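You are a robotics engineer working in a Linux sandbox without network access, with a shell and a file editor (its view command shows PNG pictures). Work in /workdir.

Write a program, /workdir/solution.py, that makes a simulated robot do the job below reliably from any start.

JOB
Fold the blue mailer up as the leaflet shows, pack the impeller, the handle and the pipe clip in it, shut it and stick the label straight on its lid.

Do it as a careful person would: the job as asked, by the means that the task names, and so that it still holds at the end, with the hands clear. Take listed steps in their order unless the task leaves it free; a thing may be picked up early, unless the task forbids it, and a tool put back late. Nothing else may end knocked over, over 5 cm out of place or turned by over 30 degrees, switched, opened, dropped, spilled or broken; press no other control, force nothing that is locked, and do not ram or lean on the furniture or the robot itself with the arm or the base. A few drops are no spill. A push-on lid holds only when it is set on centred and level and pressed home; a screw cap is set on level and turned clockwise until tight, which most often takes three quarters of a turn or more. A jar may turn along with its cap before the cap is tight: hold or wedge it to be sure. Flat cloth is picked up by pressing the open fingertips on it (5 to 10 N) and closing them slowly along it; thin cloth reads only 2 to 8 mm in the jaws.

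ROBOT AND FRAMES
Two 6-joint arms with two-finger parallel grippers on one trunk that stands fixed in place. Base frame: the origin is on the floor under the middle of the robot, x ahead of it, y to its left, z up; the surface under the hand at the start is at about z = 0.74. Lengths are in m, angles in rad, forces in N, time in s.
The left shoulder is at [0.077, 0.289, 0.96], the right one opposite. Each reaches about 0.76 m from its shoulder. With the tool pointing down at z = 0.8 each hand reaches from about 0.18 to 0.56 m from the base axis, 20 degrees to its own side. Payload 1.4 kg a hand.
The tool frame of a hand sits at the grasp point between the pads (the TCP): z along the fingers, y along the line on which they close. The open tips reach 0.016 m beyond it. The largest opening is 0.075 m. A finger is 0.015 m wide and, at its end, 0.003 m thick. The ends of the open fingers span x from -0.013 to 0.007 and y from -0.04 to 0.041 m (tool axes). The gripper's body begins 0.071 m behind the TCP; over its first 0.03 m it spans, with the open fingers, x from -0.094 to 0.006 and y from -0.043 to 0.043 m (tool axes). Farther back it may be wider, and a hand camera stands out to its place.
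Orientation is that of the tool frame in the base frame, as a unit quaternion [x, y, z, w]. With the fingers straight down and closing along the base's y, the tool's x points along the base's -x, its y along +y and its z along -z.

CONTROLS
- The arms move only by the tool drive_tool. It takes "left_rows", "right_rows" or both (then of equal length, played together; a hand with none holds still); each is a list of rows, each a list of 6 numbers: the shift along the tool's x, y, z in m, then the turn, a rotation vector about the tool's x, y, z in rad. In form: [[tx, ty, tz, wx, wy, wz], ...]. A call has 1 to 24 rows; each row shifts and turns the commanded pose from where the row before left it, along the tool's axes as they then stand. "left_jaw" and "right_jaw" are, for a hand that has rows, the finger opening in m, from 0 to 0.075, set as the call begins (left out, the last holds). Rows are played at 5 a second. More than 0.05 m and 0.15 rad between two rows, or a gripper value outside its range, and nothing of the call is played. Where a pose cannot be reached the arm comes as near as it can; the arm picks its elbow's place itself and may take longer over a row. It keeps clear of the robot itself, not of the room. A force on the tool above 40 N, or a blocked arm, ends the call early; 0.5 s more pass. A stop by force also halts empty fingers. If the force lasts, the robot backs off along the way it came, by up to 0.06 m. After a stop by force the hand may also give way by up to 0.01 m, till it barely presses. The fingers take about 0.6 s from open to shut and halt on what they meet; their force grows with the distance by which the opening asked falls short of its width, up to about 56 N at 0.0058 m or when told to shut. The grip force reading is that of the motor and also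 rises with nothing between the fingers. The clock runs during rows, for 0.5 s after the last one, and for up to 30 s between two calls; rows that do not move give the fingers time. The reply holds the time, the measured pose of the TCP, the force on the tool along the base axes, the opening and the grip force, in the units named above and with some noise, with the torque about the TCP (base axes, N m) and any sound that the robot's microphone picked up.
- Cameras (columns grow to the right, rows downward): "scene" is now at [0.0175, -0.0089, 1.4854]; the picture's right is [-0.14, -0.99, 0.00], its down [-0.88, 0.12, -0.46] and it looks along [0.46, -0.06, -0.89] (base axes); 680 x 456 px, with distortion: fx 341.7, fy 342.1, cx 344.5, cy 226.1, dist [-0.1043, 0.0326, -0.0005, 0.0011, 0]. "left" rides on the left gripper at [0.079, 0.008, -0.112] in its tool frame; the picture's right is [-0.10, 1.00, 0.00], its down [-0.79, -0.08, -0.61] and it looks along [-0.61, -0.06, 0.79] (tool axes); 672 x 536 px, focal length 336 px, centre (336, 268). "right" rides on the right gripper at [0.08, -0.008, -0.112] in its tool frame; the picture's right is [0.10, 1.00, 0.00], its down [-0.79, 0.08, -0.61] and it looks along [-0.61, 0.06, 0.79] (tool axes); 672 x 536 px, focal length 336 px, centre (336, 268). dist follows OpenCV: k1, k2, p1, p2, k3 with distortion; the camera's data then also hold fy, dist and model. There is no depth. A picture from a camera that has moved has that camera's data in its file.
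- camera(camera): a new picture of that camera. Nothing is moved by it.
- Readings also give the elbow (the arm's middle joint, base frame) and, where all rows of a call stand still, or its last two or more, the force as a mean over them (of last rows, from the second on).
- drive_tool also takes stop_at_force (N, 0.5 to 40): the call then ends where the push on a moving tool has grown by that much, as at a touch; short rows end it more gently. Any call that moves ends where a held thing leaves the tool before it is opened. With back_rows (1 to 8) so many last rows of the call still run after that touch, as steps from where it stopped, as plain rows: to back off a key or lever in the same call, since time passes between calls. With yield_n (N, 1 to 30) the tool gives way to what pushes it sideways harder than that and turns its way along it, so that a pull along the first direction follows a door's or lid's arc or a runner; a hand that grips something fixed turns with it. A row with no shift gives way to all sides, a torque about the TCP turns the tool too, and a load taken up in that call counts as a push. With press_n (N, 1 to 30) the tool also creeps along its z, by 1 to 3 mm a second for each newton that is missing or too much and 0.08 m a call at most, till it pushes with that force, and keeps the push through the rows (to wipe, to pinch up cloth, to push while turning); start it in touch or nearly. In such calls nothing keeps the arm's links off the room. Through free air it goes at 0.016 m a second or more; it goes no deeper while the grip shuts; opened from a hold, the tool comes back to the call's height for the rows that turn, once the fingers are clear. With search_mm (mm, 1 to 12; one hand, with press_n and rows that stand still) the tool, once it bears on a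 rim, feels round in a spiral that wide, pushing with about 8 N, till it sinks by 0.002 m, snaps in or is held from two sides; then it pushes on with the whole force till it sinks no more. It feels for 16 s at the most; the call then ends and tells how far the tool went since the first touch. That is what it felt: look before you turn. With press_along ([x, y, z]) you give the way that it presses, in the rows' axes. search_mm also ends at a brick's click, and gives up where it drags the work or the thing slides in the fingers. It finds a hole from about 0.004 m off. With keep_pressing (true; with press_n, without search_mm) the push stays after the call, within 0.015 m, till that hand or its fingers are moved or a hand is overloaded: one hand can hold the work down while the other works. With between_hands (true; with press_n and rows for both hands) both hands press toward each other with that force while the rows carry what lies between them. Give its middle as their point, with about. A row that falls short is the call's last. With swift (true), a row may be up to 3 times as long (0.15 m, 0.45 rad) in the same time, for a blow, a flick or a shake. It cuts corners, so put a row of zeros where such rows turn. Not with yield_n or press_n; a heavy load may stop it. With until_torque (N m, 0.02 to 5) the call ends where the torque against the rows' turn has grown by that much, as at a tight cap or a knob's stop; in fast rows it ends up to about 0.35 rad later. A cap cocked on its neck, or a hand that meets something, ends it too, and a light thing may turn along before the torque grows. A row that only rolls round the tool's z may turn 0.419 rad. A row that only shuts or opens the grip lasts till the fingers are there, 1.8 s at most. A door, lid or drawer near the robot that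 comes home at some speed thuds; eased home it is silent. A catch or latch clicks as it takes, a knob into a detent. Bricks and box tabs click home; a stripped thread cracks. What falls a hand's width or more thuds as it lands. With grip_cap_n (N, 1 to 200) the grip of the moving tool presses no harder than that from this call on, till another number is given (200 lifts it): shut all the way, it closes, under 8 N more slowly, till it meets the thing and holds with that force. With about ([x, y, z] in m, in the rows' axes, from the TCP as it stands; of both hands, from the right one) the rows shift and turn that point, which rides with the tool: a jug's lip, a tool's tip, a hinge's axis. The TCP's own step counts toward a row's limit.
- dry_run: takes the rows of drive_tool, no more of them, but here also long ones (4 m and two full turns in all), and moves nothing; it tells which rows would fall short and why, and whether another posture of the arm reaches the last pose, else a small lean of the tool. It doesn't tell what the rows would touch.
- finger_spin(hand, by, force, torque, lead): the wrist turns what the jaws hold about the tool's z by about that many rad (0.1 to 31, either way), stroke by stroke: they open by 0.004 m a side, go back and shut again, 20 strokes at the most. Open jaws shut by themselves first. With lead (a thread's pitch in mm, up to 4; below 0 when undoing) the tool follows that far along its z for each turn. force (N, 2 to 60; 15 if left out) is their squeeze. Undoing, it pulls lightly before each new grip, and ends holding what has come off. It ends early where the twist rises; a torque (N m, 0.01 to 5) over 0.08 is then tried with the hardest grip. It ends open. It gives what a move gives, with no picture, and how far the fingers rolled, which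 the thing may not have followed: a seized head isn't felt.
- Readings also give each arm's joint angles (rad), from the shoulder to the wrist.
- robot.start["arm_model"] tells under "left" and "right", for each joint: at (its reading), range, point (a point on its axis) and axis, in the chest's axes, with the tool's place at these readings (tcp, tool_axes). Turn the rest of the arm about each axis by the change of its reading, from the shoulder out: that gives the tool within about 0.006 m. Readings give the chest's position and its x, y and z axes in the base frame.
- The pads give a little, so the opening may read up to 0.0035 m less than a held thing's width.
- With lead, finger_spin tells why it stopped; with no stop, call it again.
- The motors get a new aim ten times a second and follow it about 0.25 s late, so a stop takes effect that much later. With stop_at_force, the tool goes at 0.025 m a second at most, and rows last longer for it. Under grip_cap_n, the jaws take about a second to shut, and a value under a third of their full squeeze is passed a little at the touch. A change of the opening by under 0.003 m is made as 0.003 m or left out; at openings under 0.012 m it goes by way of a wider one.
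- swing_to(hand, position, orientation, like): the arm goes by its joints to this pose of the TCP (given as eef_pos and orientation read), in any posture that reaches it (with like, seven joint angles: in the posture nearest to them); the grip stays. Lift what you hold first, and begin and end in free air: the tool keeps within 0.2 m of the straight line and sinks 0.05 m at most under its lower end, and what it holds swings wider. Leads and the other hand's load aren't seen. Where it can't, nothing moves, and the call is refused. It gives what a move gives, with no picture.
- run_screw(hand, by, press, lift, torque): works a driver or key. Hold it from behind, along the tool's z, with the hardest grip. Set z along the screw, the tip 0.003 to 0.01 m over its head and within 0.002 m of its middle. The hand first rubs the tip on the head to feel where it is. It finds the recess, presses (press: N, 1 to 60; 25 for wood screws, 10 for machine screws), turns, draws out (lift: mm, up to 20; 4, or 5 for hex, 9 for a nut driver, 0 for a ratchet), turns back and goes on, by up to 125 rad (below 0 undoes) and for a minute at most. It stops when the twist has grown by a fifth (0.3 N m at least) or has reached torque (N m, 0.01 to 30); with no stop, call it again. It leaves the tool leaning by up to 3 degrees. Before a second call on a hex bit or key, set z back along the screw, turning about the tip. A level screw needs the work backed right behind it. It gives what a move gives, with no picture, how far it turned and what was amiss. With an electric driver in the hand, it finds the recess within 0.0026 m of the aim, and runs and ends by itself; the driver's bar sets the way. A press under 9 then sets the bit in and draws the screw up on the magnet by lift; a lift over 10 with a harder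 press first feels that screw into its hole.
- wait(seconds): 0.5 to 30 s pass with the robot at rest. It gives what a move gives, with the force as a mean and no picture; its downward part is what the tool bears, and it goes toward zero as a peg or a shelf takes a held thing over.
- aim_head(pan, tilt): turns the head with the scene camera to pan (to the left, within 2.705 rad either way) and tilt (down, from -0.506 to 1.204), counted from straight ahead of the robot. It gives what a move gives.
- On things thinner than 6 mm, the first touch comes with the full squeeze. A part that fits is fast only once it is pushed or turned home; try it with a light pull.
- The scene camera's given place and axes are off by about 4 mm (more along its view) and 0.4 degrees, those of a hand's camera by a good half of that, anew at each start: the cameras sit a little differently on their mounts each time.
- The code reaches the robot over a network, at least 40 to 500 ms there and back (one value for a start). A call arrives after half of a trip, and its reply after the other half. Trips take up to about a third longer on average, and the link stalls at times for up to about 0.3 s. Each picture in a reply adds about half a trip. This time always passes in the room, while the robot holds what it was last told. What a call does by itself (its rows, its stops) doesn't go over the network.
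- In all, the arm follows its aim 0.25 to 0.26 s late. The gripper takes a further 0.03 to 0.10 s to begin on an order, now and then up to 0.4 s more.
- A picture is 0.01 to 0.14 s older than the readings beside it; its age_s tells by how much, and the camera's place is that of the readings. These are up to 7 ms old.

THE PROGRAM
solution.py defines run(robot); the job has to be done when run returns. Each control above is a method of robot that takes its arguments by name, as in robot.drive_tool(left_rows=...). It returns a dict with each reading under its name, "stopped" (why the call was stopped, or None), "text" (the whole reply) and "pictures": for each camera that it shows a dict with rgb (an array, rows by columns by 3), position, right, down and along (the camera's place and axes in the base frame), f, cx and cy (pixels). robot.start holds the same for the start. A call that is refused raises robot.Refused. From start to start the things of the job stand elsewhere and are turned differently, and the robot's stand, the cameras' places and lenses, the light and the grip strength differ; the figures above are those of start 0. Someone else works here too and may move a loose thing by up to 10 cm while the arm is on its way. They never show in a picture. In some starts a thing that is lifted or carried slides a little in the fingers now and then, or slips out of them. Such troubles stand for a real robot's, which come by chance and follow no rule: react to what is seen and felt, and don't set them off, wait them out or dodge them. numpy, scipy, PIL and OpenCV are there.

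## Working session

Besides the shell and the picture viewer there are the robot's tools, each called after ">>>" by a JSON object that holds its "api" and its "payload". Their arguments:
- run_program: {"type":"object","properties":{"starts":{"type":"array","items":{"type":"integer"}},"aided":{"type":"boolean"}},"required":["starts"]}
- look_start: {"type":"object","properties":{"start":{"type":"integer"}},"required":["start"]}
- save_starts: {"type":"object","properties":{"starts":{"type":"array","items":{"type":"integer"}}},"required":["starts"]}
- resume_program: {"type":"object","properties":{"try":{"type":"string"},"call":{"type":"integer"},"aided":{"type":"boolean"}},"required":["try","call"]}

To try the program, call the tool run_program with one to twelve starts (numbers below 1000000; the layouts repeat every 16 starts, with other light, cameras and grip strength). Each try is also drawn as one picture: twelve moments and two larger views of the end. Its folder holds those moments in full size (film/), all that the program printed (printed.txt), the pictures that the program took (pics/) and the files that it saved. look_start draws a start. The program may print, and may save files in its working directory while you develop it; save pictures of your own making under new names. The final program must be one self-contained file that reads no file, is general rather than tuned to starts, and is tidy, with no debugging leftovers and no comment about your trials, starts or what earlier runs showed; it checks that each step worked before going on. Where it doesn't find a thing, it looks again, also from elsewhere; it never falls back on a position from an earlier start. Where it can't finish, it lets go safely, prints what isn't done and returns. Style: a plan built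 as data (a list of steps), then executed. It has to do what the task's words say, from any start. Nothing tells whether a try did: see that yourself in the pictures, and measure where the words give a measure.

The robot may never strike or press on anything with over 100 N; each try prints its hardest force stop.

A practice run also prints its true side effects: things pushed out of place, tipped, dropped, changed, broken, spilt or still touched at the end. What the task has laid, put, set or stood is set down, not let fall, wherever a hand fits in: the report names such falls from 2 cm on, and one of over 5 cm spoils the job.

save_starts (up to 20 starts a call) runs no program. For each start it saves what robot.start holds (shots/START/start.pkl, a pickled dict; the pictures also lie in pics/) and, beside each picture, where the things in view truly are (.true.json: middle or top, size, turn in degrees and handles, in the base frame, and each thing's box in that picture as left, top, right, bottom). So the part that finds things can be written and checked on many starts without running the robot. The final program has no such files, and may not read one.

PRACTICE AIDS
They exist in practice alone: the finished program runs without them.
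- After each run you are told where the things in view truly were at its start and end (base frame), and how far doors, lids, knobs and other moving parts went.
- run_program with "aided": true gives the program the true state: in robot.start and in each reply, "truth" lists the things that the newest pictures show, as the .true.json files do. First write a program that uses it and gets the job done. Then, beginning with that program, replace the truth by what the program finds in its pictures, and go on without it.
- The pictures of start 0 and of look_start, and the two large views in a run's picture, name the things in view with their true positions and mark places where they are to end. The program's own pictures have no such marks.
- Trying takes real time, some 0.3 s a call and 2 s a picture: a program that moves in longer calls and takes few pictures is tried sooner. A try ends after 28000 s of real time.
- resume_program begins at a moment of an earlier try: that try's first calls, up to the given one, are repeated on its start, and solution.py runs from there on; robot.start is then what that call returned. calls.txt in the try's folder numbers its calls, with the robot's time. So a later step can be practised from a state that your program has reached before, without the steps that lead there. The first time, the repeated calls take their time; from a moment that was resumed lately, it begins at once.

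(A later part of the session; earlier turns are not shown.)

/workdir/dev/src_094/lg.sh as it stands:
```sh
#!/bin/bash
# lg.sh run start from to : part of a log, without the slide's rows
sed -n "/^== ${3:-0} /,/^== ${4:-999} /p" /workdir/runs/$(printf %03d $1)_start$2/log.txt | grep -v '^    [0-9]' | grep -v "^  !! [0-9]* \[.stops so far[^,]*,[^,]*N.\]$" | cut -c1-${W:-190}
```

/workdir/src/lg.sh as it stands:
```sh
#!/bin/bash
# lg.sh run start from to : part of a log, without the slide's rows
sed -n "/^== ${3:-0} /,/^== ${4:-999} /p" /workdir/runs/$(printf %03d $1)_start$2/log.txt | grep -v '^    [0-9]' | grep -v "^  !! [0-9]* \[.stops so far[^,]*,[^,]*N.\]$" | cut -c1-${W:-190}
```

```bash
cd /workdir; for s in 132 133 135; do echo "#### $s"; W=140 src/lg.sh 100 $s 13 21 | awk '/^EXC/{print; exit} {print}' | grep -v "^  arc" | head -52; done
```

```text
#### 132
== 13 hold_front right @299 t=582
held #309 r:[-57.3 -24.8  41. ] F[-2 -2 11] j2.3/52 box(415,65,-1) e(-1,-1,0) front=84
== 14 right_back left @309 t=595
  measure back likely 86 -> 95.9+-1.6 true 86.7 #321 back=87
== 15 fold_ear left back @321 t=622
  measure left back ear likely 85 -> 87.7+-1.8 true 86.1 #341 lbe=86
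== 16 fold_ear left front @341 t=666
  measure left front ear likely 87 -> 86.0+-0.9 true 85.1 #360 lfe=85
== 17 right_back left @360 t=707
  measure back likely 86 -> 97.4+-1.6 true 87.0 #372 back=87
== 18 curl_wall left 137 18 @372 t=733
up #382 l:[ -4.8 109.2 113.1] F[ 3  4 -3] j0.0/37 box(420,57,-4) e(-0,1,2) back=69 lfe=87 lo=77 lw=54
== 19 wipe_wall left @385 t=758
wipe 57 48 [ 1.5 -0.1 -2.5] #387 l:[-6.5 62.  71.7] F[0 3 0] j48.5/0 lbe=101 lfe=98 li=18 lo=91 lt=63 lw=25 lid=11
wipe 56 38 [ 2.2 -0.1 -1.6] #389 l:[-5.4 62.3 59.1] F[-4  2  6] j36.3/3 lbe=98 li=65 lt=52
  !! 390 ['stopped in row 3 (left hand): the held thing left the tool; the commanded pose is now the measured one']
wipe 50 34 [ 4.2 -0.2 -2.8] #393 l:[-3.6 62.6 52.5] F[-5  4  9] j33.0/3 lbe=96 lfe=102 li=90 lt=43
  !! 394 ['stopped in row 3 (left hand): the held thing left the tool; the commanded pose is now the measured one']
wipe 40 32 [ 6.5 -0.3 -5.6] #397 l:[ 2.6 63.3 44.7] F[-7  3 16] j32.7/6 lbe=92 lfe=90 li=105 lt=37
EXC 19 @398 the left inner wall doesn't go down ['wipe_wall']
#### 133
== 13 hold_front right @270 t=555
held #280 r:[-56.9 -25.1  40.9] F[-2 -2 11] j2.5/53 box(427,67,0) e(-7,2,-0) front=84
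== 14 right_back left @280 t=569
  measure back likely 86 -> 87.5+-1.0 true 88.0 #292 back=88
== 15 fold_ear left back @292 t=597
  measure left back ear likely 85 -> None true 56.6 #312 box(438,59,-3) e(-7,3,-1) back=58 lbe=57
== 16 fold_ear left front @312 t=642
  measure left front ear likely 85 -> 87.0+-0.9 true 85.4 #331 lfe=85
== 17 right_back left @331 t=685
  measure back likely 86 -> 80.4+-0.9 true 80.8 #344 box(438,60,-3) e(-6,2,-0) back=81 lid=1
== 18 curl_wall left 137 18 @344 t=717
up #354 l:[ -1.2  96.2 122. ] F[ 4  3 -2] j0.0/38 box(426,62,0) e(-2,2,-1) back=68 lbe=87 lfe=89 li=5 lo=84 lt=6
== 19 wipe_wall left @357 t=743
wipe 57 48 [-3.9  0.1 -6.8] #359 l:[ 2.5 64.5 78.9] F[-1  4  2] j48.8/1 lbe=100 lfe=106 li=16 lo=92 lt=58
wipe 56 38 [-8.1  0.2 -8.9] #361 l:[ 3.  66.3 64. ] F[-3  5  7] j38.0/2 lfe=113 li=50
wipe 50 34 [-10.5   0.2 -11. ] #363 l:[ 4.1 66.6 54. ] F[-3  4  8] j34.5/2 lbe=96 lfe=103 li=87 lt=45
wipe 40 32 [-10.1   0.2 -14.7] #365 l:[ 6.7 67.9 46.2] F[-6  5 17] j32.5/6 lbe=94 lfe=99 li=102 lt=39
EXC 19 @366 the left inner wall doesn't go down ['wipe_wall']
#### 135
== 13 hold_front right @320 t=644
held #330 r:[-60.  -18.6  39.9] F[-1 -1  9] j2.5/56 box(427,73,0) e(9,-2,0) front=84
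== 14 right_back left @330 t=658
  measure back likely 86 -> 64.7+-1.3 true 66.3 #341 back=66
== 15 fold_ear left back @341 t=683
  measure left back ear likely 37 -> None true 8.3 #362 box(423,69,0) e(9,-1,0) back=89 lbe=8
  measure left back ear likely 85 -> 4.9+-0.9 true 4.1 #378 box(428,62,-3) e(7,3,0) 
  measure left back ear likely 90 -> 90.4+-0.6 true 89.6 #398 lbe=90
== 16 fold_ear left front @398 t=820
  measure left front ear likely 85 -> 86.5+-0.9 true 84.7 #418 box(428,63,-3) e(7,2,0) lfe=85
== 17 right_back left @418 t=864
  measure back likely 86 -> 89.5+-1.0 true 89.7 #430 box(428,63,-3) e(8,0,0) back=90 front=85 lid=2
== 18 curl_wall left 137 18 @430 t=892
up #440 l:[ -4.7  99.7 122.6] F[ 3  2 -3] j0.0/40 box(429,63,-2) e(7,1,0) back=79 lfe=88 li=4 lo=82 lt=5
== 19 wipe_wall left @443 t=918
wipe 57 48 [-0.4  0.  -3.9] #445 l:[-3.2 62.4 74.1] F[0 3 0] j48.4/0 lbe=96 lfe=98 li=14 lo=91 lt=64
wipe 56 38 [-1.5  0.1 -3.5] #447 l:[-2.1 63.6 60. ] F[-3  4  5] j38.4/2 lbe=99 lfe=104 li=40 lt=71
wipe 50 34 [-1.3  0.  -2.6] #449 l:[-0.5 64.4 49. ] F[-2  4  6] j32.9/2 lbe=96 lfe=99 li=68 lt=69
wipe 40 32 [ 1.1 -0.  -0.2] #451 l:[ 3.5 65.4 36. ] F[-1  2  5] j32.2/1 lbe=94 lfe=92 li=83 lt=66
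wipe 28 30 [ 4.7 -0.2  2.7] #453 l:[10.7 69.3 23.2] F[-1  0  6] j29.5/2 lbe=92 lfe=90 li=95 lt=64
wipe 20 30 [ 9.6 -0.3  3.1] #455 l:[14.5 70.5 19.3] F[-6  0 11] j29.5/2 back=80
wipe 19 30 [11.5 -0.4  2.8] #457 l:[16.2 69.7 19.4] F[-9  2 10] j29.5/2 box(433,62,-3) e(6,1,1) front=84
== 20 lock_wall left @457 t=933
close #459 l:[16.2 76.2 21.6] F[ 3  2 -6] j8.7/30 box(433,62,-3,t1) e(6,1,1) lbe=90 li=115
press 20 #460 l:[13.  80.5 16.1] F[-4 -1 27] j8.7/30 box(433,62,-3) e(6,1,1) back=82
eased #462 l:[14.2 78.7 16.9] F[-4  0 26] j12.7/0 li=107 lt=70
close #465 l:[18.5 79.5 25.9] F[ 3 -2  1] j8.4/38 box(433,63,-3) e(6,0,1) li=114 lt=66
press 23 #466 l:[12.1 81.7 16.4] F[-9 -1 29] j8.4/38 
  !! 467 ['stopped in row 2 (left hand): the force on the tool passed its limit at 40 N (the readings are from after the stop); the commande
eased #469 l:[16.3 79.3 20.8] F[-1  1  4] j12.7/0 box(434,63,-3) e(6,1,1) li=108 lt=71
close #472 l:[11.3 79.5 21.6] F[ 5 -3  0] j8.7/32 box(433,64,-2) e(6,-0,-0) li=111 lt=69
press 26 #473 l:[ 2.4 81.8 10.8] F[-8  1 32] j8.7/32 
eased #475 l:[ 2.9 80.1 10.8] F[-7  1 32] j12.7/0 li=109
close #478 l:[ 8.8 77.  21.3] F[6 0 0] j8.7/38 li=113 lt=67
press 29 #479 l:[-0.6 81.8  9.9] F[-5  1 35] j8.4/38 
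eased #481 l:[-0.4 80.4  9.8] F[-3  0 35] j12.7/0 li=106 lt=70
left #485 l:[ -7.7 164.  118.4] F[ 0 -1 -2] j74.7/0 lbe=85 lfe=85 li=64 lo=40 lt=36
EXC 20 @485 the tabs of the left wall didn't click ['lock_wall']
```

```bash
cd /workdir/src; ls; wc -l *.py; cat lg.sh
```

```text
a_geom.py
b_arm.py
c_model.py
d_track.py
d_xfind.py
e_rig.py
f_fold.py
g_parts.py
g_shove.py
h_shut.py
i_label.py
j_plan.py
lg.sh
log.txt
mk.py
mock.py
rect.py
sh.py
x
z_dev.py
    91 a_geom.py
   174 b_arm.py
    94 c_model.py
   393 d_track.py
   171 d_xfind.py
   198 e_rig.py
   517 f_fold.py
   214 g_parts.py
   186 g_shove.py
   184 h_shut.py
   182 i_label.py
   167 j_plan.py
     9 mk.py
    82 mock.py
    16 rect.py
    19 sh.py
   111 z_dev.py
  2808 total
#!/bin/bash
# lg.sh run start from to : part of a log, without the slide's rows
sed -n "/^== ${3:-0} /,/^== ${4:-999} /p" /workdir/runs/$(printf %03d $1)_start$2/log.txt | grep -v '^    [0-9]' | grep -v "^  !! [0-9]* \[.stops so far[^,]*,[^,]*N.\]$" | cut -c1-${W:-190}
```

```bash
cd /workdir/src; cat f_fold.py
```

```text
# ---------------------------------------------------------------- folding

ELASTIC, KEPT = 13, 0.63
YIELD = {"front": 0.14, "back": 0.14, "lid": 0.13, "tuck": 0.12}


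def settles(top):
    """The angle that a crease keeps after it was held at top degrees."""
    return max(0, KEPT * (top - ELASTIC))


def raised(target, mm):
    return pose(UP * mm * MM) @ target


def beside(rig, hand, target, x, y, z):
    """The target shifted along the mailer's axes, by mm, with y counted toward the hand's own side."""
    return pose(rig.along(x, SIGN[hand] * y, z) * MM) @ target


def park(rig, hand):
    """Take a hand up, and out of the head camera's way."""
    here = rig.arms[hand].goal
    if here[2, 3] < 0.9:
        rig.move(hand, raised(here, (0.9 - here[2, 3]) / MM))
    rig.travel(hand, pose((0.3, SIGN[hand] * 0.42, 1.05), aim(hand, -20, 25)))


def is_down(rig, hand):
    return rig.where(hand)[2] < 100


def hold(rig, hand, x, y, attitude, force=24, z=3, over=None):
    """Press the card to the table. A hand that is over it already needs no new look."""
    def place(up):
        return rig.spot(hand, x, y, z + up, *attitude)

    if over is None:
        rig.move(hand, [place(125 - z), place(42)], jaw=0)
        rig.look(hand)
    else:
        rig.move(hand, place(over))
    rig.move(hand, place(7), settle=2)
    rig.move(hand, place(0), step=3, force=-4 * UP)
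    rig.move(hand, place(0), force=-force * UP)
    rig.mailer.shaken(1.5, 0.5)
    rig.show("hold", hand)


def let_go(rig, hand, rise=100):
    here = rig.arms[hand].goal
    rig.move(hand, here, force=-4 * UP)
    rig.move(hand, raised(here, 12), step=4)
    rig.move(hand, raised(here, rise))
    rig.mailer.shaken(2, 0.7)


class Arc:
    """The way of a fingertip round a crease: x, y on the flat blank, off mm outside the card."""

    def __init__(self, rig, hand, name, x, y, off, attitude):
        self.rig, self.hand, self.name, self.attitude = rig, hand, name, attitude
        self.local = np.array([x, y, -off]) * MM
        panel = PANELS[name]
        self.out = np.cross(UP, panel.axis)
        self.radius = (self.local - panel.point) @ self.out
        self.bias = np.zeros(3)

    def place(self, degrees, beyond=0):
        point = carry(self.rig.mailer.posed(self.name, degrees), self.local + self.out * beyond * MM)
        axes = aim(self.hand, *self.attitude(degrees)) if callable(self.attitude) else self.attitude
        return pose(point + self.bias, self.rig.mailer.frame[:3, :3] @ axes)

    def push(self, degrees, inward=0):
        axes = self.rig.mailer.posed(self.name, degrees)[:3, :3]
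        torque = YIELD.get(self.name, 0.045) * np.clip(degrees / ELASTIC, 0, 1)
        return axes @ (UP * torque / self.radius - self.out * inward)

    def polar(self):
        """How far the fingertip is beyond its place (mm), and the crease's angle that it stands for."""
        tip = carry(inverse(self.rig.mailer.posed(self.name, 0)), self.rig.arms[self.hand].tip[:3, 3] - self.bias)
        tip -= PANELS[self.name].point
        angle = (np.arctan2(tip[2], tip @ self.out) - np.arctan2(self.local[2], self.radius)) / DEG
        return (np.hypot(tip[2], tip @ self.out) - np.hypot(self.local[2], self.radius)) / MM, (angle + 90) % 360 - 90

    def follow(self, start, top, inward=0, stride=22):
        """Push the panel round to top degrees, making up for the arm's give on the way."""
        shift, aimed, now = np.zeros(3), start, start
        for _ in range(int((top - start) / stride) + 7):
            angles = np.linspace(aimed, min(top, now + np.clip(0.6 * (top - now), 5, stride)), 5)[1:]
            aimed = angles[-1]
            self.rig.move(self.hand, [pose(shift) @ self.place(a) for a in angles], step=6,
                          force=[self.push(a, inward) for a in angles])
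            miss = (self.place(aimed) - self.rig.arms[self.hand].tip)[:3, 3]
            if inward:
                radial = self.rig.mailer.posed(self.name, aimed)[:3, :3] @ self.out
                miss -= radial * (miss @ radial)
            shift = np.clip(shift + 0.7 * miss, -0.025, 0.025)
            beyond, now = self.polar()
            self.rig.mailer.expect(self.name, now, 8)
            if VERBOSE: self.rig.call('camera',camera=self.hand); self.rig.show(f"   arc {aimed:.0f} now {now:.0f} b{beyond:.0f}", self.hand)
            if now > top - 1.5 or beyond < -12:
                break
        self.rig.show(f"  arc {aimed:.0f} now {now:.0f} b{beyond:.0f} shift{shift*1e3}", self.hand)
        return now

    def back_to(self, start, end):
        angles = np.linspace(start, end, 2 + int(abs(start - end) / 8))[1:]
        self.rig.mailer.expect(self.name, max(end, settles(start)), 8)
        self.rig.move(self.hand, [self.place(a) for a in angles], step=10)


VERBOSE = 0


def prise_wing(rig, hand, press=7):
    """Lift a lid wing by pressing on its edge, so that it stays a little off the table."""
    wing = hand + " wing"
    if rig.mailer.angle("back") > 12:
        return
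    hold(rig, OTHER[hand], 140, 10, (60, 30, 0))
    arc = Arc(rig, hand, wing, 192, SIGN[hand] * 135.7, 0, aim(hand, 0, 18))
    for top in (21, 25, 30, 35):
        rig.move(hand, [raised(arc.place(0, 10), 70), raised(arc.place(0, 10), 20)], jaw=0, settle=1)
        rig.look(hand)
        rig.move(hand, raised(arc.place(0, 7), 5), settle=2)
        rig.move(hand, raised(arc.place(0, 7), -1), step=2, force=-2 * UP)
        ramp = np.linspace(0.15, 1, 7)
        rig.move(hand, [raised(arc.place(0, 7 - 9 * k), -1) for k in ramp],
                 force=[arc.push(0, press * k) - 2 * UP for k in ramp])
        arc.bias = (rig.arms[hand].tip - arc.place(0))[:3, 3] + UP * 1.5 * MM
        rig.show("edge", hand)
        reached = arc.follow(0, top, press, 12)
        arc.bias = np.zeros(3)
        rig.wait(2)
        rig.move(hand, [arc.place(reached - 3, 16), scoop(rig, hand, 186, 152, 28, 66)], step=7, jaw=0)
        rig.mailer.shaken(2, 1)
        kept = rig.measure(wing, 8, -2, 30, hand, "scene")
        if kept is not None and kept > 4.8:
            return let_go(rig, OTHER[hand], 40)
    raise Trouble("the lid's wing doesn't come off the table")


def scoop(rig, hand, x, y, z, side):
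    """The pose that has the tip of the open hand's lower pad at this place."""
    return rig.spot(hand, x, y, z, 0, 18, side) @ pose((0, -SIGN[hand] * 37.5 * MM, 0))


def lift_back(rig, hand):
    """Slide the lower finger under the wing and the lid, and lift them till the back wall keeps an angle."""
    s = SIGN[hand]
    if rig.mailer.angle("back") > 12:
        return
    hold(rig, OTHER[hand], 22, 22, (90, 12, -34), over=20)
    rig.move(hand, scoop(rig, hand, 186, 152, 22, 66), jaw=75, settle=1)
    rig.look(hand)
    rig.move(hand, scoop(rig, hand, 186, 146, 7, 66), settle=2)
    rig.move(hand, [scoop(rig, hand, 186, y, z, 66) for y, z in ((144, 2), (120, 2))], step=4, force=-1.5 * UP)
    rig.call("camera", camera=hand); rig.show("in", hand)
    rig.move(hand, [scoop(rig, hand, 186, y, z, 67) for y, z in ((105, 6), (85, 8), (64, 9))], step=5,
             force=[rig.along(0, -s * f, 0.5) for f in (0.5, 1, 1.5)])
    rig.call("camera", camera=hand); rig.show("root", hand)
    angles = np.array([10, 20, 32, 44, 54])
    arc = [scoop(rig, hand, 56.5 + 130 * cos(a), 64, 130 * sin(a), min(84, 67 + a)) for a in angles]
    rig.move(hand, arc, step=6, force=[rig.along(-sin(a), -s * 0.5, cos(a)) * min(1.3, a / 12) for a in angles])
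    rig.call("camera", camera=hand); rig.show("up", hand)
    rig.wait(3)
    rig.move(hand, [arc[2], scoop(rig, hand, 182, 70, 28, 76), scoop(rig, hand, 182, 165, 28, 72)], step=10)
    rig.mailer.shaken(3, 1.5)
    rig.mailer.expect("lid", 2, 3)
    rig.mailer.expect(hand + " wing", 8, 4)
    kept = rig.measure("back", 21, 0, 45, "scene", hand)
    if kept is None or kept < 12:
        raise Trouble("the back wall doesn't come off the table")


def behind_lid(rig, hand, lean):
    """Put the fingertips behind the tuck flap, from the side. Returns their way round the back crease."""
    def attitude(a):
        return np.interp(a, [90, 140], [0, 12]), np.interp(a, [90, 140], [lean, 8]), np.interp(a, [90, 140], [72, 52])

    arc = Arc(rig, hand, "back", 258, SIGN[hand] * 58, 15, attitude)
    start = rig.mailer.angle("back") - 2
    rig.move(hand, [beside(rig, hand, arc.place(start), -20, 110, 30), beside(rig, hand, arc.place(start), 0, 36, 16)],
             jaw=0, settle=1)
    rig.look(hand)
    rig.move(hand, arc.place(start), step=10, settle=1)
    return arc, start


def leave_lid(rig, hand, arc, reached):
    """Let the back wall spring back, and see where it stays."""
    arc.back_to(reached, 72)
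    rig.move(hand, [beside(rig, hand, arc.place(72), 0, 75, 30), rig.spot(hand, 30, 230, 190, 0, 10, 40)])
    rig.mailer.expect("lid", 1, 3)
    return rig.measure("back", 86, 60, 102, "scene", hand)


def raise_back(rig, hand):
    """Push the back wall upright by the tuck flap, lay it over the base and press its crease."""
    other, s = OTHER[hand], SIGN[hand]
    if is_down(rig, other):
        arc, start = behind_lid(rig, hand, 15)
        arc.back_to(arc.follow(start, 92, stride=25), 40)
        let_go(rig, other, 50)
        hold(rig, other, 20, 148, (0, 4, 25), force=18)
        start = 40
    else:
        hold(rig, other, 20, 148, (0, 4, 25), force=18)
        arc, start = behind_lid(rig, hand, 15)
    arc.follow(start, 142, stride=25)
    way = [Arc(rig, hand, "back", x, s * y, off, aim(hand, *posture)) for x, y, off, posture in
           ((225, 52, 10, (25, 8, 40)), (185, 46, 6, (45, 10, 25)), (150, 42, 4, (65, 12, 10)), (112, 40, 3, (75, 12, 0)))]
    root = way[-1]
    rig.move(hand, [part.place(a) for part, a in zip(way, (140, 137, 135, 133))], step=10,
             force=[part.push(135) for part in way])
    for inward in (1, 2, 3.5, 5):
        if root.polar()[0] > 19:
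            rig.move(hand, root.place(127), force=root.push(127, inward))
            rig.show(f"inward {inward} {root.polar()[0]:.0f}", hand)
    press = 3
    for _ in range(7):
        rig.move(hand, root.place(147), step=3, force=press * root.push(147) * root.radius / YIELD["back"], rest=8)
        rig.show(f"press {press:.1f} polar {root.polar()[1]:.1f}", hand)
        press = np.clip(press + 0.3 * (148 - root.polar()[1]), 2, 12)
    rig.move(hand, [part.place(125) for part in (*way[::-1], arc)], step=12)
    for side in HANDS:
        rig.mailer.expect(side + " back ear", -8, 5)
    kept = leave_lid(rig, hand, arc, 125)
    let_go(rig, other, 110)
    if kept is None or kept < 78:
        raise Trouble("the back wall doesn't stay upright")


def flatten_wing(rig, hand):
    """Pinch the wing and the lid together, so that the wing clears the side wall later on."""
    def place(out):
        grip = pose(np.array([190, SIGN[hand] * (68 + out), out / 12]) * MM, about("y", 90) @ aim(hand, 90, 55))
        return rig.mailer.poses["lid"] @ grip

    rig.move(hand, [raised(place(110), 30), place(85)], jaw=50, settle=1)
    rig.look(hand)
    rig.move(hand, place(0), step=12, settle=1)
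    rig.move(hand, place(0), jaw=0, rest=8)
    rig.call("camera", camera=hand); rig.show("pinched", hand)
    rig.move(hand, place(0), jaw=40, rest=3)
    rig.move(hand, [place(85), raised(place(120), 30)], step=15)
    rig.mailer.shaken(2, 1)
    rig.mailer.expect("back", rig.mailer.angle("back"), 4)
    rig.measure(hand + " wing", 4, -8, 20, hand, "scene")


def right_back(rig, hand):
    """Undo the lean that the back wall has taken."""
    if rig.mailer.angle("back") < 84:
        arc, start = behind_lid(rig, hand, 25)
        leave_lid(rig, hand, arc, arc.follow(start, 103))


def grip_place(hand, y, radius, lean):
    """The fingertips' pose on the flat front wall, for a grip from its free edge."""
    return pose(np.array([-56.5 - radius, SIGN[hand] * y, 0]) * MM, about("y", -90) @ aim(hand, 90, lean))


def swing_front(rig, hand, grip, start, end, press=3):
    """Turn the gripped front wall about its crease, the table bearing the base."""
    angles = np.linspace(start, end, 2 + int(abs(end - start) / 8))[1:]
    rig.move(hand, [rig.mailer.posed("front", a) @ grip for a in angles], force=-press * UP, step=10)
    rig.mailer.expect("front", end, 3)


def raise_front(rig, hand):
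    """Rock the blank back by its lid, take the front wall out of the air and fold it on the table."""
    other, back = OTHER[hand], rig.mailer.angle("back")
    if rig.mailer.angle("front") > 40:
        return
    lid = Arc(rig, other, "back", 222, SIGN[other] * 10, -5, lambda a: (35, 45, -20))
    grip = grip_place(hand, 45, 36, 32)
    fork = pose(rig.along(-12, 0, 15) * MM) @ rig.mailer.posed("front", 58) @ grip
    rig.move(other, [raised(lid.place(back + 24), 10), lid.place(back + 7)], settle=1)
    rig.move(hand, [pose(rig.along(-32, -SIGN[other] * 20, 50) * MM) @ fork, pose(rig.along(-32, 0, 12) * MM) @ fork], jaw=56, settle=1)
    rig.look(hand)
    rig.move(other, [lid.place(back - a, -a / 4) for a in (0, 10, 20, 30, 40)], step=7)
    rig.call("camera", camera=hand); rig.show("tipped", other)
    rig.move(hand, fork, step=8, settle=1)
    rig.call("camera", camera=hand); rig.show("fork", hand)
    rig.move(hand, fork, jaw=18)
    rig.move(other, [lid.place(back - a) for a in (30, 15, 0, -12)], step=12)
    rig.move(hand, fork, jaw=0, rest=4)
    rig.call("camera", camera=hand); rig.show("shut", hand)
    rig.move(other, rig.spot(other, 40, 210, 200, 0, 10, 30))
    rig.move(hand, rig.mailer.posed("front", 58) @ grip, force=-3 * UP, step=5)
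    rig.call("camera", camera=hand); rig.show("down", hand)
    swing_front(rig, hand, grip, 58, 102)
    rig.wait(5)
    rig.call("camera", camera="scene"); rig.show("over", hand)
    swing_front(rig, hand, grip, 102, 60, 1)
    rig.move(hand, rig.arms[hand].goal, jaw=30, rest=3)
    rig.mailer.shaken(10, 4)
    rig.mailer.expect("back", back - 16, 6)
    kept = rig.measure("front", 55, -5, 80, "scene", hand)
    if kept is None or kept < 40:
        raise Trouble("the front wall doesn't stay up")


def hold_front(rig, hand, y=25, lean=35):
    """Take the front wall by its faces and hold it upright on the table."""
    grip, start = grip_place(hand, y, 38, lean), max(58, rig.mailer.angle("front"))

    def place(back):
        return rig.mailer.posed("front", start) @ grip @ pose((0, 0, -back * MM))

    rig.move(hand, place(55), jaw=40, settle=1)
    rig.look(hand)
    rig.move(hand, place(0), step=10, settle=1)
    rig.move(hand, place(0), jaw=0, rest=4)
    if rig.arms[hand].jaw < MM:
        raise Trouble("the fingers have missed the front wall")
    swing_front(rig, hand, grip, start, max(85, start), 4)
    bear_down(rig, hand, 10)
    rig.mailer.shaken(4, 2)
    rig.look(hand)
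    rig.look("scene")
    rig.mailer.ride(hand)
    rig.show("held", hand)


def survey(rig, hand):
    """Take the hand's camera over its side of the box."""
    rig.move(hand, rig.spot(hand, -8, 100, 135, 90, 12, -10))


def fold_ear(rig, hand, wall):
    """Swing an ear into the box and on, until it rests along the side."""
    def attitude(b):
        if wall == "front":
            return np.interp(b, [0, 30], [75, 90]), 50, np.interp(b, [0, 30, 125, 150], [-12, 0, 0, 8])
        return np.interp(b, [30, 100], [0, -25]), np.interp(b, [30, 100], [7, 0]), np.interp(b, [30, 100], [54, 62])

    arc = Arc(rig, hand, f"{hand} {wall} ear", -92 if wall == "front" else 76, SIGN[hand] * 122, 6, attitude)
    top, kept = 148, rig.mailer.angle(arc.name)
    if arc.name in rig.mailer.settled:
        return
    rig.mailer.expect(arc.name, kept, 4)
    for _ in range(3):
        start = min(40, kept - 24)
        rig.move(hand, [beside(rig, hand, arc.place(start), 0, 48, up) for up in (80, 15)], jaw=0, settle=1)
        rig.look(hand)
        rig.move(hand, arc.place(start), step=10, settle=1)
        reached = arc.follow(start, top)
        rig.wait(6)
        arc.back_to(reached, 60)
        rig.move(hand, [raised(arc.place(55, 30), 10), raised(arc.place(55, 55), 60)])
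        survey(rig, hand)
        rig.mailer.shaken(2, 1)
        rig.mailer.expect("back", rig.mailer.angle("back"), 8)
        kept = rig.measure(arc.name, settles(reached), -12, 110, hand, "scene")
        if kept is None:
            kept = settles(reached)
        if kept > 80:
            return rig.mailer.settle(arc.name, kept, 3)
        top = np.clip(reached + 8, top, 160)
    raise Trouble(f"the {arc.name} springs back to {kept:.0f} degrees")


def bear_down(rig, hand, force):
    rig.move(hand, rig.arms[hand].goal, force=-force * UP)


def astride(rig, hand, y, z, jaw, side):
    """The pose that has the outer of the two fingertips at y, z beside the box."""
    place = rig.spot(hand, np.interp(z, [20, 55], [23, -4]), y, z, 0, np.interp(z, [20, 55], [46, 36]), side)
    return place @ pose((0, -SIGN[hand] * jaw / 2 * MM, 0))


WIPE = ((57, 48, 26, 4), (56, 38, 14, 4), (50, 34, 2, 4), (40, 32, 0, 3.5), (28, 30, 0, 3), (20, 30, 0, 2.5), (19, 30, 0, 2))


def wipe_wall(rig, hand):
    """With the outer finger backing the outer wall, wipe the inner wall down and against it."""
    shift, arm = np.zeros(3), rig.arms[hand]
    for z, jaw, side, inward in WIPE:
        target = astride(rig, hand, 91, z, jaw, side)
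        rig.move(hand, pose(shift) @ target, step=4, swing=4, force=rig.along(0, -SIGN[hand] * inward, -inward), jaw=jaw)
        miss = (target - arm.tip)[:3, 3]
        if z < WIPE[0][0] and miss[2] < -6.5 * MM:
            raise Trouble(f"the {hand} inner wall doesn't go down")
        shift = np.clip(shift + 0.6 * (miss - rig.along(0, 1, 0) * (miss @ rig.along(0, 1, 0))), -0.02, 0.02)
        rig.call("camera", camera=hand); rig.show(f"wipe {z} {jaw} {shift*1e3}", hand)


def leave_wall(rig, hand):
    rig.move(hand, astride(rig, hand, 104, 36, 50, 5), jaw=50, step=6)
    rig.move(hand, [astride(rig, hand, y, z, 75, side) for y, z, side in ((115, 56, 25), (145, 56, 50), (185, 90, 55))],
             jaw=75, step=12)
    rig.call("camera", camera=hand); rig.show(f"left", hand)


def curl_wall(rig, hand, edge, roll):
    """Raise a side's outer wall and roll its inner wall over the ears."""
    s, other, inner = SIGN[hand], OTHER[hand], hand + " inner"
    held, frame = rig.arms[other].goal, rig.mailer.frame

    def rolled(degrees):
        return frame @ pivot(np.array([0, -s * edge * MM, 0]), (s * degrees * DEG, 0, 0)) @ inverse(frame) @ held

    def finger(total, jaw, lean, side):
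        """The pose that has the inner finger on the inner wall, at total degrees from flat."""
        curl = max(0, total - 90) / 2
        point = carry(rig.mailer.posed(inner, curl, curl, min(90, total)), np.array([-4, s * 203, -3]) * MM)
        axes = rig.mailer.frame[:3, :3] @ aim(hand, 0, lean, side)
        return pose(point + axes[:, 1] * s * (jaw / 2 + 2) * MM, axes)

    if rig.mailer.angle(hand + " top") + rig.mailer.angle(inner) > 45:
        rig.move(hand, [astride(rig, hand, 185, z, 60, 52) for z in (110, 50)], jaw=60, settle=1)
        rig.look(hand)
        return rig.move(hand, [astride(rig, hand, y, z, 60, side) for y, z, side in ((140, 46, 48), (115, 54, 42), (92, 57, 36))],
                        step=6, force=rig.along(0, -s * 1.5, -0.5))
    rig.move(hand, rig.spot(hand, 0, 250, 50, 0, 15, 64), jaw=0, settle=1)
    rig.look(hand)
    bear_down(rig, other, 3)
    rig.mailer.ride(None)
    grip = rig.arms[other].q
    rig.move(other, [rolled(roll * k / 3) for k in (1, 2, 3)], force=-2 * UP, swing=3)
    rig.move(hand, rig.spot(hand, 0, 185, 46, 0, 15, 64), step=12)
    rig.move(other, [rolled(roll * k / 3) for k in (2, 1, 0)], force=-4 * UP, swing=3)
    rig.mailer.holder, rig.mailer.held_at = other, grip
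    bear_down(rig, other, 8)
    rig.mailer.shaken(3, 1)
    rig.move(hand, [finger(a, 0, lean, side) for a, lean, side in ((35, 15, 64), (50, 20, 64), (70, 30, 60), (88, 36, 55))],
             step=9, force=rig.along(0, -s * 0.7, 0.5))
    rig.call("camera", camera=hand); rig.show("up", hand)
    rig.move(hand, finger(92, 60, 36, 52), step=10)
    rig.move(hand, finger(100, 60, 36, 52), jaw=60, step=4, rest=3)
    rig.move(hand, [finger(130, 60, 36, 45), finger(158, 60, 36, 36)], step=6, force=rig.along(0, -s * 1.5, -1))


def lock_wall(rig, hand):
    """Pinch the inner wall to the outer one, and ease the pinch while the palm presses the ridge home."""
    arm, clicks = rig.arms[hand], rig.clicks
    for down in (20, 23, 26, 29):
        for up in (3, 4, 4):
            rig.move(hand, raised(arm.tip, up), jaw=0, grip_cap_n=32, force=rig.along(0, -SIGN[hand], 1), rest=9)
            rig.call("camera", camera=hand); rig.show(f"close", hand)
            if arm.jaw < 12 * MM:
                break
        seat = raised(arm.tip, -6)
        with suppress(Trouble):
            rig.move(hand, [seat] * 3, force=[-down * k * UP for k in (0.3, 0.7, 1)], contact=PALM, rest=4)
            rig.show(f"press {down}", hand)
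            rig.move(hand, seat, force=-down * UP, contact=PALM, jaw=13, grip_cap_n=200, rest=5)
        rig.call("camera", camera=hand); rig.show(f"eased", hand)
        with suppress(Trouble):
            rig.move(hand, raised(seat, 6), jaw=20, grip_cap_n=200)
        if rig.clicks >= clicks + 2:
            for name in ("front", "back", *(f"{hand} {name}" for name in ("outer", "top", "inner", "front ear", "back ear"))):
                rig.mailer.settle(name, 89.5, 1)
            return
    leave_wall(rig, hand)
    for name in ("outer", "top", "inner"):
        rig.mailer.expect(f"{hand} {name}", settles(90), 10)
    raise Trouble(f"the tabs of the {hand} wall didn't click")


def hold_wall(rig, hand):
    """Hold the box by a locked side wall, which the fingers may be astride already, and tip it onto its floor."""
    if rig.mailer.holder == hand:
        return
    if not is_down(rig, hand):
        return grip_wall(rig, hand)
    rig.mailer.ride(None)
    rig.move(hand, pose(raised(rig.arms[hand].tip, 5)[:3, 3], astride(rig, hand, 85, 20, 0, -2)[:3, :3]), jaw=7, rest=5)
    bear_down(rig, hand, 6)
    rig.mailer.ride(hand)
    rig.show("wall held", hand)


def let_wall_go(rig, hand):
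    if not is_down(rig, hand):
        return
    if rig.mailer.holder == hand:
        rig.mailer.ride(None)
    here = rig.arms[hand].tip
    rig.move(hand, here, jaw=32, rest=3)
    rig.move(hand, raised(here, 22), step=6)
    rig.move(hand, [beside(rig, hand, here, -25, 0, 66), beside(rig, hand, here, -50, 110, 120)], step=15)
    rig.mailer.shaken(4, 2)


def let_front_go(rig, hand):
    here = rig.arms[hand].goal
    if not is_down(rig, hand):
        return
    if rig.mailer.holder == hand:
        rig.mailer.ride(None)
    rig.move(hand, here, jaw=30, rest=3)
    rig.move(hand, [here @ pose((0, 0, -0.06)), rig.spot(hand, -20, 170, 150, 80, 15, -10)])
    rig.mailer.shaken(4, 2)
    rig.mailer.expect("front", *((87, 3) if "front" in rig.mailer.settled else (55, 6)))
    rig.look(hand)
    rig.look("scene")


def carry_box(rig, hand, x, y, yaw=0):
    """Slide the held box to a place on the table."""
    rig.home, goal = (x, y, yaw), pose((x, y, TABLE), about("z", yaw))
    for _ in range(2):
        change = goal @ inverse(rig.mailer.frame)
        rig.move(hand, raised(change @ rig.arms[hand].goal, 2), step=10, swing=4, loaded=True)
        rig.move(hand, raised(rig.arms[hand].goal, -2), force=-8 * UP, loaded=True)
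        rig.mailer.shaken(3, 1.5)
        rig.look("scene")
        rig.show("carried", hand)
        if rig.is_home(12, 4):
            return
    if not rig.is_home(25, 8):
        raise Trouble("the box doesn't go along with the hand")
```

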